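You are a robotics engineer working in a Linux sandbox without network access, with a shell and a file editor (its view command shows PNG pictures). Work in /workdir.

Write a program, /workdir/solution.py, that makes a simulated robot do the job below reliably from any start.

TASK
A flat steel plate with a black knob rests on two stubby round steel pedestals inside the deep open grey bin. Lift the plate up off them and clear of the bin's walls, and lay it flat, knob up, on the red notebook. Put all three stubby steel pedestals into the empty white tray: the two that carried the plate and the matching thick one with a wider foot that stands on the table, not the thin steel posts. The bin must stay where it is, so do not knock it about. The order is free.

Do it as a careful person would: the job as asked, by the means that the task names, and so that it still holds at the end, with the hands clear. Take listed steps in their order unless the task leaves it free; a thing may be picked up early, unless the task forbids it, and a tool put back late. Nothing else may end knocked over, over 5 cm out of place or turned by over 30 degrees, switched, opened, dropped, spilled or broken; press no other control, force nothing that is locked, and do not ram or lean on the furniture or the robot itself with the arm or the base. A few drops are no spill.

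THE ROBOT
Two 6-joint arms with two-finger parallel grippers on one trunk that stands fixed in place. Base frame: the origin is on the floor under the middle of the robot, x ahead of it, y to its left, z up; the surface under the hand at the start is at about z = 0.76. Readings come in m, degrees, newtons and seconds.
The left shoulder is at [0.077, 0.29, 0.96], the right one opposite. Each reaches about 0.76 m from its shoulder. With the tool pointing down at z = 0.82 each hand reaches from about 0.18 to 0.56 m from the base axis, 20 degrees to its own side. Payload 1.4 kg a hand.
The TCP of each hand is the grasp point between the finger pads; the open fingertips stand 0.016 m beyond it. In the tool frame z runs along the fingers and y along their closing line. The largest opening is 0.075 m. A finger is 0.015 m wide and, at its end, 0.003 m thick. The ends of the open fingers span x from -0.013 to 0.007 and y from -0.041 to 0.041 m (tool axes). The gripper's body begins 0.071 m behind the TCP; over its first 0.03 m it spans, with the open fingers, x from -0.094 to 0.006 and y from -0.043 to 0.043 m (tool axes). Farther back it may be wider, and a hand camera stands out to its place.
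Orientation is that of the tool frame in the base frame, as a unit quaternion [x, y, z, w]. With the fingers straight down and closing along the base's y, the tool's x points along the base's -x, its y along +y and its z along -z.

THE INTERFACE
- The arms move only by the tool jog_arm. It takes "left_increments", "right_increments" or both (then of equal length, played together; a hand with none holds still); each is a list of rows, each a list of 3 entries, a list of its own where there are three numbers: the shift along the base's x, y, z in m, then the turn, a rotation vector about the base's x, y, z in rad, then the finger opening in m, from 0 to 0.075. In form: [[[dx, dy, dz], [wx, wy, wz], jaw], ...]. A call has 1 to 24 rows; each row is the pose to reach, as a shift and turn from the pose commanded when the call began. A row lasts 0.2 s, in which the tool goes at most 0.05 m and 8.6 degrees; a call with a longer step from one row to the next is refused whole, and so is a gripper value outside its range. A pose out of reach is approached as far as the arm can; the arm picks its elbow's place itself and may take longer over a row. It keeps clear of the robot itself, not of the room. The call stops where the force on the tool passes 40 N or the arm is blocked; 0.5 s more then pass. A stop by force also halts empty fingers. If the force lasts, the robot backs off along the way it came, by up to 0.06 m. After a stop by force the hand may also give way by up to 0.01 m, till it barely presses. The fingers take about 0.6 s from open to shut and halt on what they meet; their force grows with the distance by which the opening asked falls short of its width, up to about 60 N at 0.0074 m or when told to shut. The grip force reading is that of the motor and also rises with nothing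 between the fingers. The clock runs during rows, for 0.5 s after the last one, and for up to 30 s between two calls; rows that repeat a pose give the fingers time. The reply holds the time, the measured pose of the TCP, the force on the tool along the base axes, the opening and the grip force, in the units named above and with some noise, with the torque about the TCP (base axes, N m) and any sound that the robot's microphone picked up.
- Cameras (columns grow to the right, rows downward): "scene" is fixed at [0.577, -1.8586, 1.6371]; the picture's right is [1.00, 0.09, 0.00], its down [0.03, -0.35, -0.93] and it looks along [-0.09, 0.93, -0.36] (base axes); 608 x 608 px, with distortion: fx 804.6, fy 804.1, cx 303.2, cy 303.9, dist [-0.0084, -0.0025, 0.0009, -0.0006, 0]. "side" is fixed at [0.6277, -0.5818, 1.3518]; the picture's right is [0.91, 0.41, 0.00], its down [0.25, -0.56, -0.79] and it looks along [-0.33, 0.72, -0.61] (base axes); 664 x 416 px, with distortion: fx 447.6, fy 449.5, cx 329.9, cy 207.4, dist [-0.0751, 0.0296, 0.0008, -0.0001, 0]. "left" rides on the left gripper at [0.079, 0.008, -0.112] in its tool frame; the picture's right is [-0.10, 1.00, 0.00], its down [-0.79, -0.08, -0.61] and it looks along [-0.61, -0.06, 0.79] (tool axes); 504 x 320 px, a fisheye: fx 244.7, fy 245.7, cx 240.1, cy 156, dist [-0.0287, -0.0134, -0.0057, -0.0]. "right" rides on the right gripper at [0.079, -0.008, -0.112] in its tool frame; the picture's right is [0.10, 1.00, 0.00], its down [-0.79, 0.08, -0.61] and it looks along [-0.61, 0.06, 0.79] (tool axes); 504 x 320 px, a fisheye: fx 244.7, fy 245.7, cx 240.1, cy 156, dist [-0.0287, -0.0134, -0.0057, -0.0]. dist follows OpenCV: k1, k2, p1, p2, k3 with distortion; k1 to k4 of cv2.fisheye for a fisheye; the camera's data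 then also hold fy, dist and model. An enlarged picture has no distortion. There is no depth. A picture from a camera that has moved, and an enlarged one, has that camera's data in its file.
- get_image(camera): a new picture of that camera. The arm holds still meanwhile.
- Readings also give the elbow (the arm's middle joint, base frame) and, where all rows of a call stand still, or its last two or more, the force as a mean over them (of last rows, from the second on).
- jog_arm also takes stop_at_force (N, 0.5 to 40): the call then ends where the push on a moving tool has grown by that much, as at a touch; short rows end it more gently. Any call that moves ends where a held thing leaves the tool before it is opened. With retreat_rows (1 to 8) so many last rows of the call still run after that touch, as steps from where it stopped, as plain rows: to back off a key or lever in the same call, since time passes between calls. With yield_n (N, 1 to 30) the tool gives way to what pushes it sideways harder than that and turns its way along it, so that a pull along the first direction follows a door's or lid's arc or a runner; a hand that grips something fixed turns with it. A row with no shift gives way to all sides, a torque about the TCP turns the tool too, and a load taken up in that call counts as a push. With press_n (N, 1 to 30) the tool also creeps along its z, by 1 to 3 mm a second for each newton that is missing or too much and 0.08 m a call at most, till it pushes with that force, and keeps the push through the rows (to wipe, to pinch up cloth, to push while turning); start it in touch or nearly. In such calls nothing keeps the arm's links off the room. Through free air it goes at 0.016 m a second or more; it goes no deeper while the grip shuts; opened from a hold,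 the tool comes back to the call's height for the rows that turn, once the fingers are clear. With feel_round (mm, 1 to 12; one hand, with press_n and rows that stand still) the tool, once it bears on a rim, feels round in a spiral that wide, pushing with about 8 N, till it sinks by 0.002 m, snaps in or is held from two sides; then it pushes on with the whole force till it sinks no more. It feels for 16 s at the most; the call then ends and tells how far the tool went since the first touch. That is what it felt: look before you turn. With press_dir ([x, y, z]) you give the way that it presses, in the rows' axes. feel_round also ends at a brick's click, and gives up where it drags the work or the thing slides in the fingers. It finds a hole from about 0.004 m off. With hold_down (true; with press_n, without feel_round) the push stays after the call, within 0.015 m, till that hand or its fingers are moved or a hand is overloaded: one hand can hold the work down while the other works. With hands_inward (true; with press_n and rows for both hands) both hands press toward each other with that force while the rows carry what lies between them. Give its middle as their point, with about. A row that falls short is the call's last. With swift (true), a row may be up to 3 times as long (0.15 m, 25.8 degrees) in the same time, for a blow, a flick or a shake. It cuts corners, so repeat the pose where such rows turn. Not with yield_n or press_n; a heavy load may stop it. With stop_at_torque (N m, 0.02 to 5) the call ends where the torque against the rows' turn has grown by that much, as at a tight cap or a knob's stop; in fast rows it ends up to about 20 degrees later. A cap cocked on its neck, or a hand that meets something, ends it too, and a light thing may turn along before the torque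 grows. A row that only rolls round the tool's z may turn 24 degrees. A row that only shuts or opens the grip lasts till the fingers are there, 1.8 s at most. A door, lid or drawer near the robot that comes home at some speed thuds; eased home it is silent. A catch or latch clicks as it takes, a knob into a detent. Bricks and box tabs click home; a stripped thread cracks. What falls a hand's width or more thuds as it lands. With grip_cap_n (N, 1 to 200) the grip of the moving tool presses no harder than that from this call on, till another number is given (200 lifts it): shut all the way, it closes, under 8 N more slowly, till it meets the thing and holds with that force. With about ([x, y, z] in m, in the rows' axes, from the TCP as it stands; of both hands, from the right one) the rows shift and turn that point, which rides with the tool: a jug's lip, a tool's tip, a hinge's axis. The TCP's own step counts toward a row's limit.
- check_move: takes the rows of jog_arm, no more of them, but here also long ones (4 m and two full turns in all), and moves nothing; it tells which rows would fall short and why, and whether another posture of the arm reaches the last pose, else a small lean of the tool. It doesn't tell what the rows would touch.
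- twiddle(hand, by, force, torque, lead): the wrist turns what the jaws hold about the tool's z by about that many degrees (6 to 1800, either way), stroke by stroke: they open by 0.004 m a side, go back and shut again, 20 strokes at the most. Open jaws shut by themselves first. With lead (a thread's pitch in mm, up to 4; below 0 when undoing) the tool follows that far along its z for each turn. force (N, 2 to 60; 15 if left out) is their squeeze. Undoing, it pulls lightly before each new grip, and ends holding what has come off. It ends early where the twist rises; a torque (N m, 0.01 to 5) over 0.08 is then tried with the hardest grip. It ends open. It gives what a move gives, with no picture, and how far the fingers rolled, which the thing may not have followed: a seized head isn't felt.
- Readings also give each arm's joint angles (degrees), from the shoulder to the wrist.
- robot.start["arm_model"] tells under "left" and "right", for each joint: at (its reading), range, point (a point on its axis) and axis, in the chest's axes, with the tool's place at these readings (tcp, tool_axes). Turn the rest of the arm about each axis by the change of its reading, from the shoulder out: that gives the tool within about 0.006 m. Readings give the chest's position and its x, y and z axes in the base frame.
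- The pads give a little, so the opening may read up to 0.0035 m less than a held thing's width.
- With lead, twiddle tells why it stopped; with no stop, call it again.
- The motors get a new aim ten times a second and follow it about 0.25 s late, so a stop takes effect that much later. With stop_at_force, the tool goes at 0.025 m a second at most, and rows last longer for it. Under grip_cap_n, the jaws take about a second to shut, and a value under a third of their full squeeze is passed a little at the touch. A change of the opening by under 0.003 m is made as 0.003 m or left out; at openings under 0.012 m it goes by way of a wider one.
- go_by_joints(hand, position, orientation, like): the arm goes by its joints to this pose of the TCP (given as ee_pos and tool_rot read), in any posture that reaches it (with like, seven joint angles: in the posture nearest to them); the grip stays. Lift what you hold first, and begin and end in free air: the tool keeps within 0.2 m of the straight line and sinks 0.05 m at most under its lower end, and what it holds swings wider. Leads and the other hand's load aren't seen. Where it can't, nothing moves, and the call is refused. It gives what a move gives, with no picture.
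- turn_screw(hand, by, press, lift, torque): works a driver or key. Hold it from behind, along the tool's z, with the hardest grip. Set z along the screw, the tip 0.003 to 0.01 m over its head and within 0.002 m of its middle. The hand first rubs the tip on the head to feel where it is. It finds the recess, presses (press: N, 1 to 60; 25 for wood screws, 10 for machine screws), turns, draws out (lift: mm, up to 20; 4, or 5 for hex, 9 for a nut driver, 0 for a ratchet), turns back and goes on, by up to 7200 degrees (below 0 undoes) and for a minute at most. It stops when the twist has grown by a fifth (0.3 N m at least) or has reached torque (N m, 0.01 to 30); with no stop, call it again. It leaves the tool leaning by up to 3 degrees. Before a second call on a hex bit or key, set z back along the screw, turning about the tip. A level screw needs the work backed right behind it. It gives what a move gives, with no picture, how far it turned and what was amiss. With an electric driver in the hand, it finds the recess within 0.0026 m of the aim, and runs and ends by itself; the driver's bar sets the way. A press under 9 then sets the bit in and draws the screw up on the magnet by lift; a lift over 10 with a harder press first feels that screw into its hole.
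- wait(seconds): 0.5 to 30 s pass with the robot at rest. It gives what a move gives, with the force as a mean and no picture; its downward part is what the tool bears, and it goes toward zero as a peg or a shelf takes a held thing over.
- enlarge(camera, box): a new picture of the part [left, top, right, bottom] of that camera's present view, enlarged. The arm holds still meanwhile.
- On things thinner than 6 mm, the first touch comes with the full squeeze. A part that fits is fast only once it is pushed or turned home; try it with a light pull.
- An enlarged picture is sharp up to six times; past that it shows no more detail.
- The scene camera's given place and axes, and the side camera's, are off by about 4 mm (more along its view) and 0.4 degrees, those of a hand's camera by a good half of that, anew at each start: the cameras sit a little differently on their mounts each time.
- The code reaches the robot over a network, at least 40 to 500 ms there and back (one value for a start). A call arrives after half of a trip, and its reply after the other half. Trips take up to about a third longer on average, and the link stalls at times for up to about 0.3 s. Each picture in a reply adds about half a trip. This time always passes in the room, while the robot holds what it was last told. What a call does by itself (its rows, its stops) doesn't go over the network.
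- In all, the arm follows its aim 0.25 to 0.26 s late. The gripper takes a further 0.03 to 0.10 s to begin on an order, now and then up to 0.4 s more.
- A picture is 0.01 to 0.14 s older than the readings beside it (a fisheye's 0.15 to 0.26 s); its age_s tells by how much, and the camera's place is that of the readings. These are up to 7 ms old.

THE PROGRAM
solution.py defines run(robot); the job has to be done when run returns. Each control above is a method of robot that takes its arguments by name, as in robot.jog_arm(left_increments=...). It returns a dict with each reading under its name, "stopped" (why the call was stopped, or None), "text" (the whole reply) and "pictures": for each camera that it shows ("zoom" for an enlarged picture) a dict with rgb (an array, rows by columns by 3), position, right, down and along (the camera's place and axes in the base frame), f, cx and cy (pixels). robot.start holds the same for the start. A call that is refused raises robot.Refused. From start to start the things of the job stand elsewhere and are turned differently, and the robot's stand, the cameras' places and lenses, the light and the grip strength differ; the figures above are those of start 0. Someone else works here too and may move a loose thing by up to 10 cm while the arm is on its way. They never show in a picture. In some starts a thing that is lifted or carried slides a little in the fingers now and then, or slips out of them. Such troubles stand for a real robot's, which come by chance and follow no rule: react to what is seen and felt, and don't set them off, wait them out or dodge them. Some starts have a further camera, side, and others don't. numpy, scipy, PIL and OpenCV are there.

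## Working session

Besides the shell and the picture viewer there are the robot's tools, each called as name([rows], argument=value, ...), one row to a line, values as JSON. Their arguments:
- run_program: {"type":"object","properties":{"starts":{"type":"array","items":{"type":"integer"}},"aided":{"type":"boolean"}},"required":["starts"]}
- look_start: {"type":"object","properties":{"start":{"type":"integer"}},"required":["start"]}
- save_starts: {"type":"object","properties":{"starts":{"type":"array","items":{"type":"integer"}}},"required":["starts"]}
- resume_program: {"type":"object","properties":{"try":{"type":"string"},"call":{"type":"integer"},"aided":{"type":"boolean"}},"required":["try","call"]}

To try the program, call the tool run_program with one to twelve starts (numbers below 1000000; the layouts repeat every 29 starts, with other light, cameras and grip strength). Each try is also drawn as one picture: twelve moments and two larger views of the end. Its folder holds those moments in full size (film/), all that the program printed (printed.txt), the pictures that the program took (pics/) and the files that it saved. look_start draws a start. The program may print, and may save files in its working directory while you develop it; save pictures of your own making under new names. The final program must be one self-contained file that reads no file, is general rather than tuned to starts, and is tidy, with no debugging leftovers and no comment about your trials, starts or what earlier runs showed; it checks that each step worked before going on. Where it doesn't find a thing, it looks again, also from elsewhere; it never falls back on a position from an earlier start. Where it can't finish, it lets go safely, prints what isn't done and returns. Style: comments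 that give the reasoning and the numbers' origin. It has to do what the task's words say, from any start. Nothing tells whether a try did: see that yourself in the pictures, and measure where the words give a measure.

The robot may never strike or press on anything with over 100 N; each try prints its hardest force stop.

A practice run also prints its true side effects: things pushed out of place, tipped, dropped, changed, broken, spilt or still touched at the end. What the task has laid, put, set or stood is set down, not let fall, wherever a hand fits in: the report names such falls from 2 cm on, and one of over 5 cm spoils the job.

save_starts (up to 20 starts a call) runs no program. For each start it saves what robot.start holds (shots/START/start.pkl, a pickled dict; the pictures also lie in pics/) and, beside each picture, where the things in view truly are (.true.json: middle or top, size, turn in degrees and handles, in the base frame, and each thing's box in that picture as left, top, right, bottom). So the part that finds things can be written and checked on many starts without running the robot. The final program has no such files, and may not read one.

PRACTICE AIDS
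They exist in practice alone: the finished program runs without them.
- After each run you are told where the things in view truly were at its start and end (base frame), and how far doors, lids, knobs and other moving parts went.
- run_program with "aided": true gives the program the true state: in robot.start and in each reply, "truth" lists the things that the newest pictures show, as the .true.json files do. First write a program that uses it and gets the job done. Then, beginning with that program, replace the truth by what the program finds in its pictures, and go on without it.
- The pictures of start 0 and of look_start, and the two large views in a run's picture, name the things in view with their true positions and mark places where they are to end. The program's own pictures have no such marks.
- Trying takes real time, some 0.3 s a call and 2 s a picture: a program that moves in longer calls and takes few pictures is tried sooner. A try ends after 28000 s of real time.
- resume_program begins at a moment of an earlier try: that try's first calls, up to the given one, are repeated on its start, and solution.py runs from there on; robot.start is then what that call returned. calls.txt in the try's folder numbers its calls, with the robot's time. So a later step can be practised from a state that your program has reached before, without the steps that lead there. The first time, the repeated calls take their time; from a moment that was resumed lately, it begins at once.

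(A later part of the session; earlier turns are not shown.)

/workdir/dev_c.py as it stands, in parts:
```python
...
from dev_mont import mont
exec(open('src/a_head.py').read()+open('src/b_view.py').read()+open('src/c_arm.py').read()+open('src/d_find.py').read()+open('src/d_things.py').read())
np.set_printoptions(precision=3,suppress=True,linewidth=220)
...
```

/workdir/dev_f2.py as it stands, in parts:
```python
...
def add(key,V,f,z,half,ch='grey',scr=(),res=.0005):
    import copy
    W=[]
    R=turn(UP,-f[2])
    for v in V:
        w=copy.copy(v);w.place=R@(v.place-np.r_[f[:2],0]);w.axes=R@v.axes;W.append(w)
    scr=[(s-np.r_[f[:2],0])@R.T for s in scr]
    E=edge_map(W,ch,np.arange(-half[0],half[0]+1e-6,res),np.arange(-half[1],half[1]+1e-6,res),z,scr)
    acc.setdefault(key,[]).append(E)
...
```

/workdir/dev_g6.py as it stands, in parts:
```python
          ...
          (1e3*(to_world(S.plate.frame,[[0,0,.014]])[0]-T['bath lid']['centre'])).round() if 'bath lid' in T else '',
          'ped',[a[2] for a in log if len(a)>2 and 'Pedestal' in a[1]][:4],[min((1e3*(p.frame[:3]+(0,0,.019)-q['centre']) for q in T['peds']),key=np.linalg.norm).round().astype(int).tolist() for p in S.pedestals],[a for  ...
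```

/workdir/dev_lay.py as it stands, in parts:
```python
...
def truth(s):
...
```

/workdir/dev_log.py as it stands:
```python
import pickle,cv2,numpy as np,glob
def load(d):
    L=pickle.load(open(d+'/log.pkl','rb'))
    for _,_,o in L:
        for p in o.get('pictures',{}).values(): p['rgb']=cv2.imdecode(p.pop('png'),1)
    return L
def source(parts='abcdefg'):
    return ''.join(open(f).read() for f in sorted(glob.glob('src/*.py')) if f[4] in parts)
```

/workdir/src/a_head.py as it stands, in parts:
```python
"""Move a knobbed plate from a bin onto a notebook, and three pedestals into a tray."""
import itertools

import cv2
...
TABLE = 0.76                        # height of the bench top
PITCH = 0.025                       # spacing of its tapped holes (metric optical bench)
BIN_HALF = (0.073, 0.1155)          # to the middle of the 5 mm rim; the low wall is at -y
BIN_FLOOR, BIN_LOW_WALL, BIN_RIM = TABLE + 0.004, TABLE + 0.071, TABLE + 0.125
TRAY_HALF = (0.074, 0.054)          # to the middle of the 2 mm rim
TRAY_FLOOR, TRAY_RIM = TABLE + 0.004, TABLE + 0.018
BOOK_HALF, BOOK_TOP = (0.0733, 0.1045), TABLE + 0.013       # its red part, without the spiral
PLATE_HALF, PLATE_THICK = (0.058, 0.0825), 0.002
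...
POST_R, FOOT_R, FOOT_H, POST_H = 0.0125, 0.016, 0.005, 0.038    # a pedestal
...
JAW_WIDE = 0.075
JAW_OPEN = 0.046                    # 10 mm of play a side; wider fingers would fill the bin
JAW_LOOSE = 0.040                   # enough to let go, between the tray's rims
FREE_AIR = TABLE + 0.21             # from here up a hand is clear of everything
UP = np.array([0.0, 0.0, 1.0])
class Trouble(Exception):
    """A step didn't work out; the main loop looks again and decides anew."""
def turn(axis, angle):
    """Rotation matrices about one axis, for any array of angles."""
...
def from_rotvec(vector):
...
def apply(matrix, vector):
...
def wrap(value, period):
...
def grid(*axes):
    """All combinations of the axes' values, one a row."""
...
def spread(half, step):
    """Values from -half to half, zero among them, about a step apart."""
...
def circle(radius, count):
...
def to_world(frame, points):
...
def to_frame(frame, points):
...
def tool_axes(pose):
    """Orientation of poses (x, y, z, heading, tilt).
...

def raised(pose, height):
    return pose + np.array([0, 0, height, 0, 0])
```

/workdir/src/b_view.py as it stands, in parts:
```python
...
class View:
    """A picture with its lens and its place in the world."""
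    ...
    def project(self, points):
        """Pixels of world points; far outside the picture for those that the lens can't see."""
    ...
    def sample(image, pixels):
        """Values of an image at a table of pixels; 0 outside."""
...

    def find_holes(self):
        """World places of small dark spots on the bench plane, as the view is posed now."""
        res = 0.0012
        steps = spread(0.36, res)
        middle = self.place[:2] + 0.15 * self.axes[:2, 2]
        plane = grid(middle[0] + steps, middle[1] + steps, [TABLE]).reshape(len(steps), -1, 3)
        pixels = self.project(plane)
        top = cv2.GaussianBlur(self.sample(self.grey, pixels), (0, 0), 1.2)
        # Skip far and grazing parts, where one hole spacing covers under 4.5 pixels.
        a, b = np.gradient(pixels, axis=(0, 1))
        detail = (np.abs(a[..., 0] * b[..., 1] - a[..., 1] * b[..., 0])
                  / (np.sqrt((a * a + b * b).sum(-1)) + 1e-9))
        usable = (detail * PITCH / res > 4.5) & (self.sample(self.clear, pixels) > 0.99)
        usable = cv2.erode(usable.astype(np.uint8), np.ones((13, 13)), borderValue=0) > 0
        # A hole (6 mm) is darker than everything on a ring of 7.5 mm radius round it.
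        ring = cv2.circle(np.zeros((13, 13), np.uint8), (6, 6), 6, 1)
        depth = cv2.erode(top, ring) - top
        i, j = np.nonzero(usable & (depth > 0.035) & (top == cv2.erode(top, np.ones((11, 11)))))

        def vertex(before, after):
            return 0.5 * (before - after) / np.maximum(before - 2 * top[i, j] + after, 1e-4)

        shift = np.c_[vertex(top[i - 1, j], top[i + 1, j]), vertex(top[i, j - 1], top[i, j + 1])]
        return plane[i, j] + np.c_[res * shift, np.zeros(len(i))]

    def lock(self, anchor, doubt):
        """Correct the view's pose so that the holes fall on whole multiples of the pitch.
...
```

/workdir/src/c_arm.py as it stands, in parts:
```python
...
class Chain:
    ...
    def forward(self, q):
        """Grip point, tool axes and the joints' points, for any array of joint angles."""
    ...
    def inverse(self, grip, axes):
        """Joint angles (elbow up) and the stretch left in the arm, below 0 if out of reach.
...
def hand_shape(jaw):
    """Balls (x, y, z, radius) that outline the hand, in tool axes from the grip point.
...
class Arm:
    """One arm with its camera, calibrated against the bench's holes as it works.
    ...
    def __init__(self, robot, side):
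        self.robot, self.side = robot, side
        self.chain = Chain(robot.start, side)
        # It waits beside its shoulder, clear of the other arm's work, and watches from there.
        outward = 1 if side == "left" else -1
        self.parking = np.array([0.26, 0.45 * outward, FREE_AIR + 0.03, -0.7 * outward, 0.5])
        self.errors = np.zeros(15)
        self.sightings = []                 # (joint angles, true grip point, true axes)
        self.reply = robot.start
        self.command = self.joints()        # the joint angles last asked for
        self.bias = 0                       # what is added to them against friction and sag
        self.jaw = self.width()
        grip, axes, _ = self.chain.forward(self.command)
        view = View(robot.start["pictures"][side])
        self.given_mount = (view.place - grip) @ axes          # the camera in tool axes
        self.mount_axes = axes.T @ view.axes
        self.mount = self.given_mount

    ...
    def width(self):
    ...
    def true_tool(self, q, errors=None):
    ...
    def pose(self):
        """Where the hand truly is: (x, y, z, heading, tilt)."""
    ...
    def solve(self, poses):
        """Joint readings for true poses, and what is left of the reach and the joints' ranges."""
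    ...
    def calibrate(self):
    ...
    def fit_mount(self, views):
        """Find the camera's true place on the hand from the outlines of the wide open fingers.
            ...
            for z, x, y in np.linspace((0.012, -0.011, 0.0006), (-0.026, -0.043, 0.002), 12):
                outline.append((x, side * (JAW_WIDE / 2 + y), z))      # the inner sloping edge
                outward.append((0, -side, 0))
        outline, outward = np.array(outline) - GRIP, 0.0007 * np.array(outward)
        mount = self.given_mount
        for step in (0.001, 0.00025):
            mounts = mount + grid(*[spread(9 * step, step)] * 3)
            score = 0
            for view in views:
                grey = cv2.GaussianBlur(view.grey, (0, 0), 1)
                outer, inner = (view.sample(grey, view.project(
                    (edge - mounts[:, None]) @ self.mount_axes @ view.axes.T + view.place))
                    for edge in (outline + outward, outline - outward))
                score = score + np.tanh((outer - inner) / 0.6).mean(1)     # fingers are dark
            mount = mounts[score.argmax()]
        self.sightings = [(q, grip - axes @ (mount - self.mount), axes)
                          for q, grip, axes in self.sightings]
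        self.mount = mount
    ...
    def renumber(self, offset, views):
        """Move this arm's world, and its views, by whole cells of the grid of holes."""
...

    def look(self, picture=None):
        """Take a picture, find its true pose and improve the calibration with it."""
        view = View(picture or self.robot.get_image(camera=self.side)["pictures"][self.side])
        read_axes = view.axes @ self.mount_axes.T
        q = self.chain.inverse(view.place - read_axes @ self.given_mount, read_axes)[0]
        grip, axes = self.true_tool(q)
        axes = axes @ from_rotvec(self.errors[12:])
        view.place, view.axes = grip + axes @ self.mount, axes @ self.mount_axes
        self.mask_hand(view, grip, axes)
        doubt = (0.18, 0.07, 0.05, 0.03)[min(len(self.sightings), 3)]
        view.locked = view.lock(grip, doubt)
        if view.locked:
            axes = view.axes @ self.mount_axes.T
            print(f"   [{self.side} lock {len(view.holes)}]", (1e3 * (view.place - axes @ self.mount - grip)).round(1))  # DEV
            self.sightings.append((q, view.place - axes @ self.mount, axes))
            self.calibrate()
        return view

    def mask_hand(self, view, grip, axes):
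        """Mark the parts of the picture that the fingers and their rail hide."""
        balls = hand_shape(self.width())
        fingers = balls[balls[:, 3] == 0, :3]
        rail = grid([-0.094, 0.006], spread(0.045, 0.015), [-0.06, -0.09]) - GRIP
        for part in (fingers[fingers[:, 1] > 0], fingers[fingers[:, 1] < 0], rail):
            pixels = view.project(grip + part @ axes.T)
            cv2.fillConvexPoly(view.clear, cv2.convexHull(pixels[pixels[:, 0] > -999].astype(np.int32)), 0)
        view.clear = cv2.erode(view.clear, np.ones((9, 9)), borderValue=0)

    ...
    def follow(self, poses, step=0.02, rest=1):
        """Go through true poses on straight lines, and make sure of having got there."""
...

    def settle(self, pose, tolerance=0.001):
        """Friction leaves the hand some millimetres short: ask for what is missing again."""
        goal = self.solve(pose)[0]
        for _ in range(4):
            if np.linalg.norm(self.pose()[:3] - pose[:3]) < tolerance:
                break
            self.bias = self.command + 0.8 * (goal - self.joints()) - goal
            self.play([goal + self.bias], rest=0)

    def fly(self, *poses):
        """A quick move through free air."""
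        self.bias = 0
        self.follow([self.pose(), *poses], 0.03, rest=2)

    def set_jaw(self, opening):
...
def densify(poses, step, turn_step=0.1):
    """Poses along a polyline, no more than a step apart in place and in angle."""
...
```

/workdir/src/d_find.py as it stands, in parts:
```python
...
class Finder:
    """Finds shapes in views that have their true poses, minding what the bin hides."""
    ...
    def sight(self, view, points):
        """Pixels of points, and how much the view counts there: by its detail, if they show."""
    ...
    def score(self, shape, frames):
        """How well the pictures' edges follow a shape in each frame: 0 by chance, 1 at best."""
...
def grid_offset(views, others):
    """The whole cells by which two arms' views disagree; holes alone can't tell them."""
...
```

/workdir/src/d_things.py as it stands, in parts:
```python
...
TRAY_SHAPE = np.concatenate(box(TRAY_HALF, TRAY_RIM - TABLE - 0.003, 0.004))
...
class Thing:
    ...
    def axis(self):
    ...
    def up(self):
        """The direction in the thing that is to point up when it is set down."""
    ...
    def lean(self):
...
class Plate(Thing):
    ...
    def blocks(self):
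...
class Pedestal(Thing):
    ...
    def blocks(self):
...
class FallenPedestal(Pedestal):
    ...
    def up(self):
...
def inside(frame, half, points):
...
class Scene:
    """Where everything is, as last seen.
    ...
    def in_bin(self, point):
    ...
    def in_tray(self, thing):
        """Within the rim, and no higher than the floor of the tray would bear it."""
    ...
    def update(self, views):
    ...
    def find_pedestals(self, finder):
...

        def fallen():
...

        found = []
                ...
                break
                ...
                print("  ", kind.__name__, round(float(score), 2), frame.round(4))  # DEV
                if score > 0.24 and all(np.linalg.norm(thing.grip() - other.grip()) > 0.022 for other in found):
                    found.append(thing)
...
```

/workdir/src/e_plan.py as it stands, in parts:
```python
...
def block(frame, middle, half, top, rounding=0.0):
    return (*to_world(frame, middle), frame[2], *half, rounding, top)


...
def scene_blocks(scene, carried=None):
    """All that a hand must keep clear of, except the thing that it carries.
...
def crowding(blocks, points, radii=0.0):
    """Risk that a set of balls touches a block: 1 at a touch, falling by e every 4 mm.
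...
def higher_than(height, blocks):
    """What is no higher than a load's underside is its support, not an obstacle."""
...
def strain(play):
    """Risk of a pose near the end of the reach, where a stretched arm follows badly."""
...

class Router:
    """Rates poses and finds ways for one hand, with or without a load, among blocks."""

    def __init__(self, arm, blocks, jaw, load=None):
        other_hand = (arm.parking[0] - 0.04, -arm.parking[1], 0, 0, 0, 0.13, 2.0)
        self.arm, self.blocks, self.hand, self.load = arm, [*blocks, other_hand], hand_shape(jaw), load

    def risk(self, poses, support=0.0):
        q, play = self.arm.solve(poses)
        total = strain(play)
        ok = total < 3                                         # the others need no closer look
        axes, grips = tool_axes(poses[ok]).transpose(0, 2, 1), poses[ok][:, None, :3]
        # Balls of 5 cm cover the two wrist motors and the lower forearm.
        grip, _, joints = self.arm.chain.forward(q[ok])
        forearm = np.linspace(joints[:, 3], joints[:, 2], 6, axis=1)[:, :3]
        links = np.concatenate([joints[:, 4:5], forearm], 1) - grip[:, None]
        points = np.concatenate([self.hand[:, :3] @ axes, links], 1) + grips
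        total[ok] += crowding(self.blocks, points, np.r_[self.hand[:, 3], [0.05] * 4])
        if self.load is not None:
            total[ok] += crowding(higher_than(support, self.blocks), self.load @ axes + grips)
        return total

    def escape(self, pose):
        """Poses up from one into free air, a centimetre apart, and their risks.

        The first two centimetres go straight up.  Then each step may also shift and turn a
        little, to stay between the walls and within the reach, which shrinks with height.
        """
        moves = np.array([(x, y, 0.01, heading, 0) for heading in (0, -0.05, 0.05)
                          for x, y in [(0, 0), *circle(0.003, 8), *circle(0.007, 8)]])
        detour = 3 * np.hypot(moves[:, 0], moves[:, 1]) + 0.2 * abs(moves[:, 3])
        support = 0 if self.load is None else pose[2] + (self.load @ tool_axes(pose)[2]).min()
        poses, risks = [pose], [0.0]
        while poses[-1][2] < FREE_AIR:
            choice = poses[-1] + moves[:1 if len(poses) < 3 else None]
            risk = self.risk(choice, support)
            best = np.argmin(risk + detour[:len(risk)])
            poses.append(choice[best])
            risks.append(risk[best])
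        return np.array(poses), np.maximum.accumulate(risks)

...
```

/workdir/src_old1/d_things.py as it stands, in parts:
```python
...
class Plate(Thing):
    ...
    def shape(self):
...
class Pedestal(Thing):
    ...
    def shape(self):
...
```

```bash
cd /workdir; sed -i "s/'Pedestal' in a\[1\]/'Pedestal' in str(a[1])/" dev_g6.py; (timeout 570 python3 dev_g6.py cache/008* cache/009_start[014]* > v/o1.txt 2>&1 &  timeout 570 python3 dev_g6.py cache/009_start[5678]* > v/o2.txt 2>&1; wait); cat v/o1.txt v/o2.txt
```

```text
===== cache/008_start3.pkl
0 12s {'bin': 0.57, 'notebook': 0.51, 'tray': 0.54} [-1  0] [0 0] [-2 -1] plate [(0.59, 0.56)] [-0. -0.  0.] ped [0.43, 0.18, 0.1, 0.1] [[0, 0, 0]] []
2 17s {'bin': 0.55, 'notebook': 0.38, 'tray': 0.55} [-1  0] [0 0] [-2 -2] plate [(0.23, 0.08), (0.24, 0.01), (0.28, 0.01), (0.5, 0.43)] [-1.  0.  0.] ped [0.42, 0.2, 0.19, 0.18] [[0, -1, 0]] []
3 16s {'bin': 0.55, 'notebook': 0.51, 'tray': 0.53} [-1  0] [1 1] [-2  0] plate [(0.26, 0.18), (0.21, 0.0), (0.29, 0.03), (0.5, 0.48)] [-1.  1. -0.] ped [0.4, 0.18, 0.17, 0.16] [[0, 0, 0]] []
4 17s {'bin': 0.55, 'notebook': 0.4, 'tray': 0.56} [-1  0] [0 0] [-2 -1] plate [(0.22, 0.05), (0.23, 0.01), (0.28, 0.01), (0.51, 0.44)] [-1.  1. -0.] ped [0.41, 0.21, 0.2, 0.17] [[0, -1, 0]] []
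5 16s {'bin': 0.56, 'notebook': 0.51, 'tray': 0.51} [-1  0] [0 1] [-2  0] plate [(0.19, 0.03), (0.23, 0.02), (0.28, 0.03), (0.5, 0.5)] [-1.  1. -1.] ped [0.41, 0.2, 0.17, 0.15] [[0, 0, 1]] []
6 16s {'bin': 0.54, 'notebook': 0.39, 'tray': 0.56} [-1  0] [0 0] [-3  0] plate [(0.22, 0.04), (0.24, 0.01), (0.28, 0.01), (0.5, 0.43)] [-1.  0. -0.] ped [0.4, 0.22, 0.22, 0.18] [[0, 0, 0]] []
===== cache/009_start0.pkl
0 11s {'bin': 0.54, 'notebook': 0.46, 'tray': 0.55} [-1  0] [0 0] [-3  0] plate [(0.59, 0.56)] [-0. -0. -0.] ped [0.47, 0.1, 0.09, 0.08] [[0, 0, 0]] []
2 6s {'bin': 0.58, 'notebook': 0.43} [-1  0] [0 0] [-3  1] plate [(0.22, 0.15), (0.52, 0.53)] [ 1. -0. -1.] ped [0.48, 0.46, 0.43, 0.32] [[0, 0, 0], [0, 0, 1], [-1, -1, 1]] []
4 6s {'bin': 0.54, 'notebook': 0.41, 'tray': 0.53} [-1  0] [0 0] [-3  0] plate [(0.22, 0.15), (0.52, 0.57)] [-0. -0. -0.] ped [0.47, 0.42, 0.4, 0.31] [[0, 0, 0], [0, 0, 1], [0, -1, 1]] []
6 6s {'bin': 0.56, 'notebook': 0.4, 'tray': 0.53} [-1  0] [0 0] [-3  0] plate [(0.2, 0.05), (0.53, 0.57)] [-0.  0. -0.] ped [0.49, 0.47, 0.47, 0.25] [[0, 0, 0], [0, 0, 1], [1, 0, 0]] []
===== cache/009_start1.pkl
0 11s {'bin': 0.58, 'notebook': 0.57, 'tray': 0.53} [-1  0] [0 1] [0 3] plate [(0.59, 0.55)] [ 0. -0. -1.] ped [0.46, 0.15, 0.14, 0.14] [[0, 0, 0]] []
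2 6s {'bin': 0.58, 'notebook': 0.55} [-1  0] [0 1] [1 3] plate [(0.24, 0.17), (0.53, 0.57)] [-0. -1. -1.] ped [0.49, 0.47, 0.46, 0.19] [[0, 0, 1], [0, 0, 0], [0, 0, 1]] []
4 6s {'bin': 0.59, 'notebook': 0.51, 'tray': 0.49} [-1  0] [0 0] [1 3] plate [(0.24, 0.2), (0.5, 0.56)] [-0.  0. -0.] ped [0.47, 0.45, 0.45, 0.2] [[0, 0, 0], [0, 0, 0], [0, 0, 1]] []
6 6s {'bin': 0.55, 'notebook': 0.47, 'tray': 0.51} [-1  0] [1 0] [1 3] plate [(0.18, 0.08), (0.51, 0.55)] [-0.  0.  0.] ped [0.47, 0.47, 0.36, 0.19] [[0, 0, 0], [0, 0, 0], [1, 0, 0]] []
===== cache/009_start4.pkl
0 11s {'bin': 0.55, 'notebook': 0.56, 'tray': 0.52} [-1  0] [0 0] [3 3] plate [(0.58, 0.54)] [-0. -0.  0.] ped [0.5, 0.16, 0.14, 0.09] [[0, 0, 0]] []
2 6s {'bin': 0.55, 'notebook': 0.54} [-1  0] [0 0] [3 3] plate [(0.22, 0.15), (0.51, 0.53)] [ 1. -0. -1.] ped [0.47, 0.47, 0.39, 0.25] [[0, 0, 1], [0, 0, 0], [0, 0, 0]] []
4 6s {'bin': 0.56, 'notebook': 0.54, 'tray': 0.49} [-1  0] [0 1] [3 3] plate [(0.26, 0.21), (0.49, 0.54)] [-0.  0.  0.] ped [0.49, 0.47, 0.41, 0.19] [[0, 0, 0], [0, 0, 1], [0, 0, 0]] []
6 6s {'bin': 0.57, 'notebook': 0.54, 'tray': 0.49} [-1  0] [1 1] [3 3] plate [(0.22, 0.14), (0.49, 0.55)] [-0.  0.  0.] ped [0.47, 0.47, 0.4, 0.2] [[0, 0, 0], [0, 0, 0], [0, 1, -1]] []
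===== cache/009_start5.pkl
0 12s {'bin': 0.55, 'notebook': 0.47, 'tray': 0.53} [-1  0] [0 0] [ 3 -1] plate [(0.55, 0.51)] [-0.  0. -0.] ped [0.42, 0.08, 0.08, 0.07] [[0, 0, 0]] []
2 7s {'bin': 0.56, 'notebook': 0.45} [-1  0] [0 0] [ 3 -1] plate [(0.26, 0.18), (0.49, 0.53)] [-0.  0. -1.] ped [0.44, 0.42, 0.41, 0.16] [[0, 1, 0], [0, -1, 1], [-1, 0, 1]] []
4 7s {'bin': 0.55, 'notebook': 0.46, 'tray': 0.51} [-1  0] [0 0] [ 3 -1] plate [(0.28, 0.23), (0.46, 0.46)] [ 0.  0. -1.] ped [0.44, 0.44, 0.44, 0.14] [[0, 0, 0], [-1, 0, 1], [0, 0, 1]] []
6 7s {'bin': 0.53, 'notebook': 0.47, 'tray': 0.59} [-1 -1] [0 0] [4 0] plate [(0.18, 0.07), (0.5, 0.5)] [ 0.  1. -1.] ped [0.42, 0.41, 0.39, 0.17] [[0, 1, 0], [0, 0, 0], [0, 0, 0]] []
===== cache/009_start6.pkl
0 12s {'bin': 0.58, 'notebook': 0.57, 'tray': 0.48} [-1  0] [0 0] [-1  3] plate [(0.58, 0.54)] [-0.  0. -0.] ped [0.44, 0.18, 0.14, 0.14] [[0, 0, 1]] []
2 7s {'bin': 0.54, 'notebook': 0.53, 'tray': 0.49} [-1  0] [0 0] [0 3] plate [(0.21, 0.12), (0.51, 0.56)] [ 0.  0. -0.] ped [0.46, 0.43, 0.37, 0.19] [[-1, 0, 1], [0, 0, 1], [0, 0, 1]] []
4 7s {'bin': 0.56, 'notebook': 0.5, 'tray': 0.5} [-1  0] [1 1] [0 3] plate [(0.2, 0.05), (0.5, 0.54)] [-0.  1.  0.] ped [0.48, 0.42, 0.34, 0.15] [[-1, 0, 1], [0, 0, 1], [-1, 0, 1]] []
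6 7s {'bin': 0.56, 'notebook': 0.5, 'tray': 0.53} [-1 -1] [0 0] [0 3] plate [(0.19, 0.03), (0.51, 0.58)] [-1.  1.  0.] ped [0.47, 0.46, 0.43, 0.15] [[-1, 0, 1], [0, 0, 1], [0, 0, 1]] []
===== cache/009_start7.pkl
0 11s {'bin': 0.59, 'notebook': 0.51, 'tray': 0.52} [-1  0] [0 1] [ 3 -1] plate [(0.58, 0.53)] [ 0. -0.  0.] ped [0.45, 0.13, 0.13, 0.12] [[0, 0, 0]] []
2 6s {'bin': 0.59, 'notebook': 0.49} [-1  0] [0 1] [ 3 -1] plate [(0.25, 0.13), (0.51, 0.54)] [ 1. -0. -1.] ped [0.47, 0.45, 0.44, 0.18] [[-1, 0, 2], [0, 0, 1], [-1, 0, 1]] []
4 6s {'bin': 0.59, 'notebook': 0.47, 'tray': 0.52} [-1  0] [1 0] [ 3 -1] plate [(0.23, 0.11), (0.51, 0.57)] [-0.  0.  0.] ped [0.47, 0.44, 0.44, 0.18] [[-1, 0, 1], [-1, 0, 1], [0, 1, 1]] []
6 6s {'bin': 0.57, 'notebook': 0.47, 'tray': 0.53} [-1  0] [1 0] [ 3 -1] plate [(0.21, 0.04), (0.51, 0.56)] [ 0.  0. -0.] ped [0.46, 0.45, 0.45, 0.19] [[0, 0, 0], [0, 1, 0], [-1, 0, 1]] []
===== cache/009_start8.pkl
0 11s {'bin': 0.58, 'notebook': 0.56, 'tray': 0.51} [0 0] [0 0] [-2 -3] plate [(0.57, 0.54)] [0. 0. 0.] ped [0.45, 0.15, 0.12, 0.08] [[0, 0, 0]] []
2 16s {'bin': 0.57, 'notebook': 0.51, 'tray': 0.54} [-1 -1] [0 1] [-1 -3] plate [(0.17, 0.05), (0.28, 0.01), (0.29, -0.0), (0.42, 0.37)] [ 0.  2. -2.] ped [0.43, 0.21, 0.08, 0.06] [[0, 0, 0]] []
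3 15s {'bin': 0.55, 'notebook': 0.53, 'tray': 0.53} [-1  0] [0 0] [ 0 -3] plate [(0.22, 0.02), (0.28, 0.03), (0.31, -0.01), (0.47, 0.4)] [-0.  1. -1.] ped [0.48, 0.17, 0.15, 0.11] [[0, 0, 0]] []
```

```bash
cd /workdir; sed -i 's/if score > 0.24 and all/if score > 0.27 and all/' src/d_things.py; python3 - <<'E'
s=open('src/e_plan.py').read()
s=s.replace('''    return (*to_world(frame, middle), frame[2], *half, rounding, top)''','''    return (*(frame[:2] + turn(UP, frame[3])[:2, :2] @ middle), frame[3], *half, rounding, top)''')
a=s.index('class Router')
s=s[:a]+'''class Router:
    """Rates poses and finds ways for one hand, with or without a load, among blocks."""

    def __init__(self, arm, blocks, jaw, load=None):
        other_hand = (arm.parking[0] - 0.04, -arm.parking[1], 0, 0, 0, 0.13, 2.0)
        self.arm, self.blocks, self.hand, self.load = arm, [*blocks, other_hand], hand_shape(jaw), load

    def hand_risk(self, poses):
        q, play = self.arm.solve(poses)
        total = strain(play)
        ok = total < 3                                         # the others need no closer look
        # Balls of 5 cm cover the two wrist motors and the lower forearm.
        grip, _, joints = self.arm.chain.forward(q[ok])
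        forearm = np.linspace(joints[:, 3], joints[:, 2], 6, axis=1)[:, :3]
        links = np.concatenate([joints[:, 4:5], forearm], 1) + (poses[ok, :3] - grip)[:, None]
        points = np.concatenate([in_hand(poses[ok], self.hand[:, :3]), links], 1)
        total[ok] += crowding(self.blocks, points, np.r_[self.hand[:, 3], [0.05] * 4])
        return total

    def load_risk(self, poses, resting=None):
        """What is no higher than the load's underside in its resting pose is its support."""
        if self.load is None:
            return np.zeros(len(poses))
        support = 0 if resting is None else in_hand(resting, self.load)[:, 2].min()
        return crowding(higher_than(support, self.blocks), in_hand(poses, self.load))

    def escape(self, pose):
        """Poses up from one into free air, a centimetre apart, and their risks.

        Each step may shift and turn a little, to stay between the walls and within the
        reach, which shrinks with height.  Only near the thing must the fingers go straight.
        """
        moves = np.array([(x, y, 0.01, heading, 0) for heading in (0, -0.05, 0.05)
                          for x, y in [(0, 0), *circle(0.003, 8), *circle(0.007, 8)]])
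        detour = 5 * np.hypot(moves[:, 0], moves[:, 1]) + 0.3 * abs(moves[:, 3])
        touching = self.load_risk(pose[None], pose)            # a wall that it lies against
        poses, risks = [pose], [0.0]
        while poses[-1][2] < FREE_AIR:
            straight = len(poses) < (3 if self.load is None else 2)
            choice = poses[-1] + moves[:1 if straight else None]
            hand, load = self.hand_risk(choice), self.load_risk(choice, pose)
            best = np.argmin(hand + load + detour[:len(choice)])
            poses.append(choice[best])
            risks.append(hand[best] + max(load[best] - touching[0], 0))
        return np.array(poses), np.maximum.accumulate(risks)

    def route(self, start, goal):
        """The risk of the best way, and its three legs: up, across and down."""
        (up, up_risk), (down, down_risk) = self.escape(start), self.escape(goal)
        best = (np.inf,)
        for height in np.arange(max(start[2], goal[2]) + 0.03, FREE_AIR + 0.1, 0.01)[:20]:
            i, j = (min(np.searchsorted(leg[:, 2], height), len(leg) - 1) for leg in (up, down))
            across = densify(np.array([up[i], down[j]]), 0.008, 0.06)
            # On the move the hand may sag by a centimetre; twice that is a little safer.
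            level, sagged, low = ((self.hand_risk(way) + self.load_risk(way)).max()
                                  for way in (across, raised(across, -0.012), raised(across, -0.025)))
            risk = max(up_risk[i], down_risk[j], level, sagged)
            cost = risk + 0.1 * min(low, 1) + 0.5 * height
            if cost < best[0]:
                best = (cost, risk, (up[:i + 1], across, down[j::-1]))
        return best[1:]


class Carry(NamedTuple):
    cost: float = np.inf                # risk, awkwardness and dislike of the result together
    risk: float = np.inf
    arm: Arm = None
    thing: Thing = None
    pick: np.ndarray = None
    place: np.ndarray = None
    load: np.ndarray = None             # the thing's hull in tool axes


def plan_carry(arm, scene, thing, spots, dislike):
    """The best way for this arm to carry a thing to one of the spots (x, y, z of a support).

    `dislike(frame)` is the cost of leaving it in that frame.  The tilt changes from the pick
    to the place by as much as the thing leans, so that it comes down level.
    """
    tilts, headings = np.radians(np.arange(-24, 50, 4)), np.radians(np.arange(-120, 121, 5))
    rest, hull = scene_blocks(scene, thing), thing.hull()
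    taking, leaving = Router(arm, rest, JAW_OPEN), Router(arm, rest, JAW_LOOSE)

    def hand_costs(grip, router=leaving):
        poses = grid(*grip[:, None], headings, tilts)
        # It must be possible to lift there as well: over the rim, if it is in the bin.
        lift = BIN_RIM + 0.02 - grip[2] - hull[:, 2].min() if scene.in_bin(grip) else 0.03
        risk = router.hand_risk(poses) + 0.4 * np.tanh(strain(arm.solve(raised(poses, lift))[1]))
        outward = np.arctan2(*(grip - arm.chain.points[0])[1::-1])
        comfort = 0.2 * poses[:, 4] ** 2 + 0.02 * (poses[:, 3] - outward) ** 2
        return (risk + comfort).reshape(len(headings), -1), poses.reshape(len(headings), -1, 5)

    pick_costs, picks = hand_costs(thing.grip(), taking)
    # The closing line should be square to the thing's axis; the fingers put a little right.
    cos, sin = np.cos(headings), np.sin(headings)
    pick_costs += ((np.c_[-sin, cos] @ thing.axis()[:2]) / 0.4)[:, None] ** 2
    # The tilt at which it would hang level.  Outside these bounds the hand meets the plate.
    slants = tilts + np.arctan2(np.c_[cos, sin] @ thing.up()[:2], thing.up()[2])[:, None]
    pick_costs[(slants < -0.44) | (slants > 1.15)] = np.inf
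    if pick_costs.min() > 3:
        return Carry()
    # A plate that leans a lot may be brought down on one edge, to tip flat from there.
    miss = np.maximum(abs(tilts - slants[..., None]) - 0.036, 0)
    lean_costs = (miss / (0.02 + 0.6 * thing.lean())) ** 2
    grips = spots - hull[:, 2].min() * UP
    place_costs, places = (np.array(part) for part in zip(*map(hand_costs, grips)))
    turns = np.r_[headings[0] - headings[:0:-1], headings - headings[0]]
    hulls = hull @ turn(UP, turns).swapaxes(1, 2)
    load_costs = np.array([crowding(higher_than(spot[2], rest), grip + hulls)
                           + [dislike(np.r_[spot, thing.frame[3] + angle, 0, 0]) for angle in turns]
                           for spot, grip in zip(spots, grips)])
    index = np.arange(len(headings))
    load_costs = load_costs[:, index - index[:, None] + index[-1]]
    options = []
    for t in range(len(tilts)):
        # Axes of the table: spot, heading at the pick, heading and tilt at the place.
        costs = ((pick_costs[:, t, None] + lean_costs[:, t])[:, None]
                 + place_costs[:, None] + load_costs[..., None])
        s, a, b, u = np.unravel_index(costs.argmin(), costs.shape)
        options.append((costs.min(), picks[a, t], slants[a, t], places[s, b, u], spots[s]))
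    best = Carry()
    for cost, pick, slant, place, spot in sorted(options, key=lambda option: option[0])[:6]:
        if cost < min(best.cost, 3):
            load = hull @ tool_axes(np.r_[pick[:4], slant])
            place = raised(place, spot[2] - in_hand(place, load)[:, 2].min())
            loaded = Router(arm, rest, 2 * POST_R, load)
            risk = max(loaded.route(pick, place)[0], taking.hand_risk(pick[None])[0],
                       leaving.hand_risk(place[None])[0], loaded.load_risk(place[None], place)[0])
            if cost + risk < best.cost:
                best = Carry(cost + risk, risk, arm, thing, pick, place, load)
    return best
'''
open('src/e_plan.py','w').write(s)
s=open('src/a_head.py').read()
s=s.replace('import itertools\n','from typing import NamedTuple\n')
s=s.replace('''def raised(pose''','''def in_hand(pose, points):
    """Where points, given in tool axes from the grip point, are in each of some poses."""
    return points @ tool_axes(pose).swapaxes(-1, -2) + pose[..., None, :3]


def raised(pose''')
open('src/a_head.py','w').write(s)

s=open('src/c_arm.py').read()
s=s.replace("self.jaw = self.width()","self.jaw = JAW_WIDE")
a=s.index('    def look(');b=s.index('    def mask_hand')
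s=s[:a]+'''    def look(self, target=None):
        """Take a picture, find its true pose and improve the calibration with it.

        Gives that view and, of a target, also an enlarged one.
        """
        picture = self.robot.get_image(camera=self.side)["pictures"][self.side]
        view = View(picture)
        read_place, read_axes = view.place, view.axes
        tool = view.axes @ self.mount_axes.T
        q = self.chain.inverse(view.place - tool @ self.given_mount, tool)[0]
        grip, axes = self.true_tool(q)
        view.place, view.axes = self.camera(grip, axes)
        self.mask_hand(view, grip, axes)
        doubt = (0.18, 0.07, 0.05, 0.03)[min(len(self.sightings), 3)]
        if view.lock(grip, doubt):
            axes = view.axes @ self.mount_axes.T
            print(f"   [{self.side} lock {len(view.holes)}]", (1e3 * (view.place - axes @ self.mount - grip)).round(1))  # DEV
            self.sightings.append((q, view.place - axes @ self.mount, axes))
            self.calibrate()
        self.view = view
        if target is None:
            return [view]
        # 200 pixels span the tray or the bin's floor, and come back over twice as sharp.
        middle = np.clip(view.project(target[None])[0], 100, np.subtract(view.grey.shape[::-1], 101))
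        part = [int(middle[k] + side) for side in (-100, 100) for k in (0, 1)]
        close = View(self.robot.enlarge(camera=self.side, box=part)["pictures"]["zoom"])
        correction = view.axes @ read_axes.T
        close.place, close.axes = view.place + correction @ (close.place - read_place), correction @ close.axes
        close.take_mask(view)
        return [view, close]

    def camera(self, grip, axes):
        """Place and axes of the camera for a true pose of the tool."""
        axes = axes @ from_rotvec(self.errors[12:])
        return grip + axes @ self.mount, axes @ self.mount_axes

    def view_from(self, pose):
        """The last view as if taken in another pose, to tell what would show from there."""
        view = copy.copy(self.view)
        view.place, view.axes = self.camera(pose[:3], tool_axes(pose))
        return view

'''+s[b:]
s=s.replace('''        view = View(robot.start["pictures"][side])
        self.given_mount = (view.place - grip) @ axes          # the camera in tool axes
        self.mount_axes = axes.T @ view.axes
''','''        self.view = View(robot.start["pictures"][side])
        self.given_mount = (self.view.place - grip) @ axes     # the camera in tool axes
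        self.mount_axes = axes.T @ self.view.axes
''')
s=s.replace("            for view in views:\n                grey = cv2.GaussianBlur","            for view in filter(lambda view: view.fisheye, views):\n                grey = cv2.GaussianBlur")
a=s.index('    def settle(');b=s.index('    def fly(')
s=s[:a]+'''    def make_up(self, pose):
        """Friction and sag leave the hand short of a pose: add what is missing from now on."""
        goal = self.solve(pose)[0]
        self.bias = self.command + 0.8 * (goal - self.joints()) - goal
        return goal

    def settle(self, pose, tolerance=0.001):
        for _ in range(4):
            if np.linalg.norm(self.pose()[:3] - pose[:3]) < tolerance:
                break
            self.play([self.make_up(pose) + self.bias], rest=0)

    def creep(self, poses):
        """Follow a narrow way, making up for the errors after every second pose."""
        for first in range(0, len(poses) - 1, 2):
            self.follow(poses[first:first + 3], 0.011, rest=0)
            print("      creep", (1e3 * (self.pose() - poses[first:first + 3][-1])).round(1), self.width())  # DEV
            self.make_up(poses[first:first + 3][-1])

'''+s[b:]
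open('src/c_arm.py','w').write(s)

s=open('src/a_head.py').read()
s=s.replace('from typing import','import copy\nfrom typing import')
open('src/a_head.py','w').write(s)
s=open('src/b_view.py').read()
s=s.replace('''    def find_holes(self):''','''    def take_mask(self, wide):
        """An enlarged view has the hand wherever the wide one from the same place has it."""
        pixels = np.moveaxis(np.indices(self.grey.shape)[::-1], 0, -1)
        rays = np.dstack([(pixels - self.centre) / self.focal, np.ones(self.grey.shape)])
        self.clear = wide.sample(wide.clear, wide.project(wide.place + rays @ self.axes.T))

    def find_holes(self):''')
open('src/b_view.py','w').write(s)
E
cat > src/f_job.py <<'E'


# -------------------------------------------------------------------------- the job
def viewpoint(arm, target, heading):
    """A pose in free air, facing about that way, from which the hand's camera sees a target."""
    headings, tilts = grid(heading + spread(1.0, 0.1), spread(0.35, 0.035) + 0.35).T
    camera = apply(tool_axes(np.c_[np.zeros((len(tilts), 3)), headings, tilts]), arm.mount)
    # The fingers leave the picture free from 2 to 33 degrees ahead of their own direction.
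    ahead = (FREE_AIR + camera[:, 2] - target[2]) * np.tan(tilts + 0.36)
    places = target[:2] - camera[:, :2] - ahead[:, None] * np.c_[np.cos(headings), np.sin(headings)]
    poses = np.c_[places, np.full(len(tilts), FREE_AIR), headings, tilts]
    cost = (abs(headings - heading) + tilts + strain(arm.solve(poses)[1] - 0.01)
            + 50 * np.maximum(0.28 - poses[:, 0], 0))          # nearer is the robot's own beam
    return poses[cost.argmin()]


class Job:
    def __init__(self, robot):
        self.left, self.right = Arm(robot, "left"), Arm(robot, "right")
        self.scene = Scene()
        self.last = self.right              # the arm that may still be over the middle
        self.stray = None                   # where a thing was left, if not in an expected place

    # ---- looking
    def tour(self, arm, swing):
        """Pictures of one arm's side of the bench; it ends out of the other arm's way."""
        scene = self.scene
        tray, bin_, book = (np.r_[usual if frame is None else frame[:2], TRAY_RIM] for frame, usual in (
            (scene.tray, (0.5, 0.05)), (scene.bin, (0.5, -0.15)), (scene.book, (0.47, 0.28))))
        tray = tray - (0.03, 0, 0)                             # with the bench in front of it
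        if arm is self.right:
            targets = [(tray, 0.15), (bin_ + (0, 0.02, 0.03), 0.7), (bin_ + (0, -0.02, 0.03), 1.45)]
        else:
            targets = [(tray, -0.3), (tray, -1.2), (book, -0.3)]
        if self.stray is not None and arm is self.last:
            targets = [(self.stray, heading) for heading in (-0.5, 0.5)] + targets
        views = []
        arm.jaw = JAW_WIDE
        for target, heading in targets:
            arm.fly(viewpoint(arm, target, heading + swing))
            seen = arm.look(None if target is book else target)
            views += seen if len(seen[0].holes) else []
        arm.fly(arm.parking)
        return views

    def prepare(self):
        """Calibrate both arms and bring them into one frame; gives their pictures."""
        for arm in (self.left, self.right):
            arm.fly(raised(arm.pose(), max(arm.parking[2] - arm.pose()[2], 0)), arm.parking)
        views = {}
        for arm in (self.right, self.left):
            views[arm] = [view for view in arm.look() if len(view.holes)] + self.tour(arm, 0)
            arm.fit_mount(views[arm])
        self.left.renumber(grid_offset(views[self.right], views[self.left]), views[self.left])
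        return views[self.right] + views[self.left]

    def survey(self, swing):
        other = self.left if self.last is self.right else self.right
        return self.tour(self.last, swing) + self.tour(other, swing)

    # ---- deciding
    def plate_is_done(self):
        """Level, at the notebook's height, and with nearly all of it on the notebook."""
        plate = self.scene.plate
        return (plate.lean() == 0 and abs(plate.frame[2] - BOOK_TOP) < 0.006
                and inside(self.scene.book, (0.02, 0.025), plate.frame))

    def undone(self):
        missing = 3 - sum(map(self.scene.in_tray, self.scene.pedestals))
        return (["the plate is not on the notebook"] * (not self.plate_is_done())
                + [f"{missing} of the pedestals are not in the tray"] * (missing > 0))

    def errands(self):
        """What could be carried next, best first, as (thing, spots, dislike)."""
        scene, plate = self.scene, self.scene.plate

        def spots(frame, xs, ys, z):
            return to_world(frame, grid(xs, ys, [z - TABLE]))

        if not self.plate_is_done():
            yield (plate, spots(scene.book, [0], [0], BOOK_TOP),
                   lambda frame: 3 * wrap(frame[3] - scene.book[3], np.pi) ** 2)
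            # Neither arm may reach both the plate and the notebook.  The empty tray, between
            # them, is the one free place large enough to change hands.
            if plate.lean() < 0.2 and np.linalg.norm(plate.frame[:2] - scene.tray[:2]) > 0.05:
                shifts = spread(0.03, 0.015)
                yield plate, spots(scene.tray, shifts, shifts, TRAY_RIM), self.wobble
            # A leaning plate is first laid flat on the bench, to be gripped anew.
            if plate.lean() > 0 or scene.in_bin(plate.frame):
                yield (plate, self.bare_spots(plate.frame, 2),
                       lambda frame: 8 * (1 - self.bareness(to_world(frame, Plate.BASE))))
            return
        # The back of the bin allows the least tilt, so the least reach: it has first choice.
        waiting = sorted((p for p in scene.pedestals if not scene.in_tray(p)),
                         key=lambda p: -to_frame(scene.bin, p.frame)[1] if scene.in_bin(p.frame) else 1)
        for pedestal in waiting:
            # Three rows 44 mm apart leave room for the fingers between any two pedestals.
            yield (pedestal, spots(scene.tray, spread(0.044, 0.022), spread(0.02, 0.01), TRAY_FLOOR),
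                   lambda frame: 15 * abs(wrap(to_frame(scene.tray, frame)[0], 0.044)))
        # A grip that fits the bin may not reach the tray: then it is changed on the bench.
        for pedestal in waiting:
            if np.linalg.norm(pedestal.frame[:2] - scene.tray[:2]) > 0.17 or scene.in_bin(pedestal.frame):
                yield pedestal, self.bare_spots(scene.tray - (0.08, 0, 0, 0, 0, 0), 1), lambda _: 0.2

    def wobble(self, frame):
        """Cost of resting the plate on the tray's rim, from how well its middle is supported."""
        rim = to_world(self.scene.tray, TRAY_SHAPE[:, :3])
        under = rim[inside(frame, np.subtract(PLATE_HALF, 0.006), rim), :2]    # 6 mm for errors
        if len(under) < 3:
            return 9
        margin = cv2.pointPolygonTest(cv2.convexHull(under.astype(np.float32)), tuple(frame[:2]), True)
        return np.exp(min((0.012 - margin) / 0.008, 3))

    def bareness(self, points):
        """The share of some points that lie where the bench's holes have been seen."""
        return np.mean([tuple(cell) in self.scene.bare for cell in np.round(points[:, :2] / PITCH).astype(int)])

    def bare_spots(self, near, cells):
        """The nearest places on the bench with so many bare cells to every side."""
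        around = PITCH * grid(spread(cells, 1), spread(cells, 1))
        places = PITCH * np.array(sorted(self.scene.bare))
        places = places[[self.bareness(place + around) > 0.95 for place in places]]
        places = places[np.linalg.norm(places - near[:2], axis=1).argsort()[:24]]
        return np.c_[places, np.full(len(places), TABLE)]

    def choose(self, daring):
        """The first errand that is easy for an arm, or else the least costly one."""
        best = Carry()
        for thing, spots, dislike in self.errands():
            plans = [plan_carry(arm, self.scene, thing, spots, dislike) for arm in (self.left, self.right) if len(spots)]
            print("   choice", thing.NAME, [(round(float(c[0]), 2), round(float(c[1]), 2)) for c in plans])  # DEV
            best = min([best] + [plan for plan in plans if plan.risk < daring], key=lambda plan: plan.cost)
            if best.cost < 0.7 and best.risk < 0.25:           # over 5.5 mm of room everywhere
                break
        if best.arm is None:
            raise Trouble("there is no safe way to go on")
        return best

    # ---- carrying
    def pick_up(self, arm, thing, pick):
        """Go to a thing, look at it once more and grip it.  Gives the pose of the grip."""
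        _, (up, across, down) = Router(arm, scene_blocks(self.scene), JAW_OPEN).route(arm.pose(), pick)
        # The last look is from 6 cm above, or from higher up if the bin's wall is in the way.
        top = (thing.grip() + 0.006 * UP)[None, None]
        shown = [k for k in range(len(down) - 6) if Finder([], self.scene.bin).sight(arm.view_from(down[k]), top)[1] > 0]
        hover = max(shown, default=0)
        arm.jaw = JAW_OPEN
        arm.fly(*up[1:], *across)
        if shown:
            arm.follow(down[:hover + 1], rest=2)
            finder = Finder(arm.look(), self.scene.bin)
            shifts = grid(spread(0.008, 0.001), spread(0.008, 0.001), [0], [0], [0], [0])
            scores = finder.score(thing.SHAPE, thing.frame + shifts)
            print("   hover", len(down) - 1 - hover, round(float(scores.max()), 2), (1e3 * shifts[scores.argmax()][:2]).round(1))  # DEV
            if scores.max() < 0.15:
                raise Trouble(f"the {thing.NAME} is no longer there")
            down = down + shifts[scores.argmax(), :5]
        arm.follow(down[hover:-3], 0.01)
        arm.settle(down[-4])                                   # the last pose above the thing
        arm.follow(down[-4:], 0.01)
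        arm.settle(down[-1])
        arm.set_jaw(0)
        print("   grip", arm.width(), arm.reply[arm.side + "_grasp_force"], (1e3 * (arm.pose() - down[-1])).round(1))  # DEV
        if not thing.WIDTHS[0] < arm.width() < thing.WIDTHS[1]:
            raise Trouble(f"the fingers missed the {thing.NAME}")
        return down[-1]

    def set_down(self, arm, place):
        """Lower the load until the hand stops following, and let go.

        The force reading is mostly friction, but the soft arm simply stays behind its
        command.  Well above the expected height, a short stall may be mere backlash.
        """
        step, heights = 0.004, []
        arm.settle(raised(place, 0.024), 0.002)
        for depth in np.arange(0.02, -0.06, -step):
            arm.play([arm.solve(raised(place, depth))[0] + arm.bias], rest=0)
            heights.append(arm.pose()[2] - place[2])
            print(f"     down {depth * 1e3:.0f}", (1e3 * (arm.pose() - place)).round(1), arm.reply[arm.side + "_ft_force"])  # DEV
            steps = 2 if heights[-1] < 0.006 else 6
            if len(heights) > steps and heights[-1 - steps] - heights[-1] < 0.2 * steps * step:
                break
        if heights[-1] > 0.019:                                # more than a grip can slide
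            raise Trouble("something is in the way of the load")
        arm.play([arm.solve(raised(place, depth + (steps - 0.5) * step))[0] + arm.bias], rest=0)
        arm.set_jaw(JAW_LOOSE)
        print("     open", (1e3 * (arm.pose() - place)).round(1), arm.reply[arm.side + "_ft_force"], arm.width())  # DEV

    def deliver(self, arm, router, start, place):
        _, (up, across, down) = router.route(start, place)
        arm.creep(up)
        arm.settle(up[-1], 0.005)
        arm.follow(across)
        print("   across", arm.width(), (1e3 * (arm.pose() - across[-1])).round(1))  # DEV
        arm.creep(down[:-3])
        self.set_down(arm, place)

    def carry(self, plan):
        arm, thing, scene = plan.arm, plan.thing, self.scene
        print(f"{arm.robot.now:.0f}s CARRY", arm.side, type(thing).__name__, (plan.pick * [1, 1, 1, 57.3, 57.3]).round(3), (plan.place * [1, 1, 1, 57.3, 57.3]).round(3), round(float(plan.risk), 2))  # DEV
        self.last = arm
        pick = self.pick_up(arm, thing, plan.pick)
        router = Router(arm, scene_blocks(scene, thing), 2 * POST_R, plan.load)
        try:
            self.deliver(arm, router, pick, plan.place)
        except Trouble as trouble:
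            if arm.jaw > 0 or arm.width() < 0.01:              # nothing is held any more
                raise
            print("Putting it back, as", trouble)
            self.deliver(arm, router, arm.pose(), pick)
        finally:
            # Set down or lost, it is now somewhere below the hand.
            thing.frame[:2] = arm.pose()[:2]
            expected = any(np.linalg.norm(thing.frame[:2] - frame[:2]) < 0.1 for frame in (scene.bin, scene.tray, scene.book))
            self.stray = None if expected else np.r_[thing.frame[:2], TRAY_RIM]

    def withdraw(self, arm):
        if arm.jaw < JAW_LOOSE:
            arm.set_jaw(JAW_LOOSE)
        arm.bias = arm.command - arm.joints()                  # start from just where it is
        way = Router(arm, scene_blocks(self.scene), arm.jaw).escape(arm.pose())[0]
        narrow = len(way) if self.scene.in_bin(way[0]) else 5
        arm.creep(way[:narrow])
        if len(way) > narrow:
            arm.follow(way[narrow - 1:])

    def run(self):
        views = self.prepare()
        failures = 0
        for attempt in range(24):
            swing = 0
            try:
                self.scene.update(views)
                if not self.undone():
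                    print("Done.")
                    return
                self.carry(self.choose(0.6 + 0.3 * failures))
                failures = 0
            except Trouble as trouble:
                print(f"{self.left.robot.now:.0f}s", "Trouble:", trouble)
                swing = (0.25, -0.25)[attempt % 2]
                failures += 1
            if self.last.pose()[2] < FREE_AIR - 0.015:
                self.withdraw(self.last)
            if failures > 4:
                return
            views = self.survey(swing)
E
cat > dev_p3.py <<'E'
import pickle,time,sys,builtins
from dev_log import source
from dev_lay import truth
exec(source('abcdef'))
np.set_printoptions(precision=3,suppress=True,linewidth=200)
def job_of(s):
    T=truth(s);st=pickle.load(open(f'shots/{s}/start.pkl','rb'))
    class Rb: start=st
    J=Job(Rb);sc=J.scene
    f=lambda t:np.r_[t.get('centre',t.get('top'))[:2],.76,np.radians(t['yaw']),0,0]
    sc.bin=f(T['parts bin']);sc.tray=f(T.get('drying tray') or T['traytop']);sc.book=f(T['notebook'])
    sc.plate=Plate(sc.bin+[0,-.005,.042,0,0,0])
    sc.pedestals=[Pedestal([*p[:2],.76,0,0,0]) for p in T['peds'] if p[2]<.78]
    sc.bare={(i,j) for i in range(int(round((sc.bin[0]-.1375)/PITCH+.1)),int((sc.bin[0]+.06)/PITCH)+1) for j in range(-22,20) if not any(inside(f,np.add(h,.004),np.array([i*PITCH,j*PITCH,.76])) for f,h in((sc.bin,BIN_HALF),(sc.tray,TRAY_HALF),(sc.book,BOOK_HALF)))}
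    return J
print=lambda *a:None
def simulate(J,daring=.6,steps=9):
    sc=J.scene;out=[]
    for k in range(steps):
        if not J.undone(): break
        try: c=J.choose(daring)
        except Trouble as e: out.append('FAIL');break
        th=c.thing;d=np.degrees
        out.append('%s%s t%.0f>%.0f h%.0f>%.0f %.2f/%.2f'%(c.arm.side[0],th.NAME[:2],d(c.pick[4]),d(c.place[4]),d(c.pick[3]),d(c.place[3]),c.cost,c.risk))
        was=sc.in_bin(th.frame) and th is sc.plate
        if isinstance(th,FallenPedestal):
            R=turn(UP,c.place[3]-c.pick[3]);th.frame[:3]=c.place[:3]+R@(th.frame[:3]-th.grip());th.frame[4:]=R[:2,:2]@th.frame[4:]
        else: th.frame=np.r_[c.place[:2],in_hand(c.place,c.load)[:,2].min(),th.frame[3]+c.place[3]-c.pick[3],0,0]
        if was: sc.pedestals+=[Pedestal(sc.bin+[0,y,.004,0,0,0]) for y in (-.05,0)]
    return out
if __name__=='__main__':
  for s in map(int,sys.argv[1:]):
    t=time.time();builtins.print(s,' | '.join(simulate(job_of(s))),'%.0fs'%(time.time()-t),flush=True)
E
export OMP_NUM_THREADS=1 OPENBLAS_NUM_THREADS=1; (timeout 570 python3 dev_p3.py $(seq 0 14) > v/o1.txt 2>&1 &  timeout 570 python3 dev_p3.py $(seq 15 28) > v/o2.txt 2>&1; wait); cat v/o1.txt v/o2.txt
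```

```text
Traceback (most recent call last):
  File "/workdir/dev_p3.py", line 33, in <module>
    t=time.time();builtins.print(s,' | '.join(simulate(job_of(s))),'%.0fs'%(time.time()-t),flush=True)
                                              ~~~~~~~~^^^^^^^^^^^
  File "/workdir/dev_p3.py", line 20, in simulate
    if not J.undone(): break
           ~~~~~~~~^^
  File "<string>", line 1160, in undone
TypeError: can't multiply sequence by non-int of type 'numpy.bool'
Traceback (most recent call last):
  File "/workdir/dev_p3.py", line 33, in <module>
    t=time.time();builtins.print(s,' | '.join(simulate(job_of(s))),'%.0fs'%(time.time()-t),flush=True)
                                              ~~~~~~~~^^^^^^^^^^^
  File "/workdir/dev_p3.py", line 20, in simulate
    if not J.undone(): break
           ~~~~~~~~^^
  File "<string>", line 1160, in undone
TypeError: can't multiply sequence by non-int of type 'numpy.bool'
```

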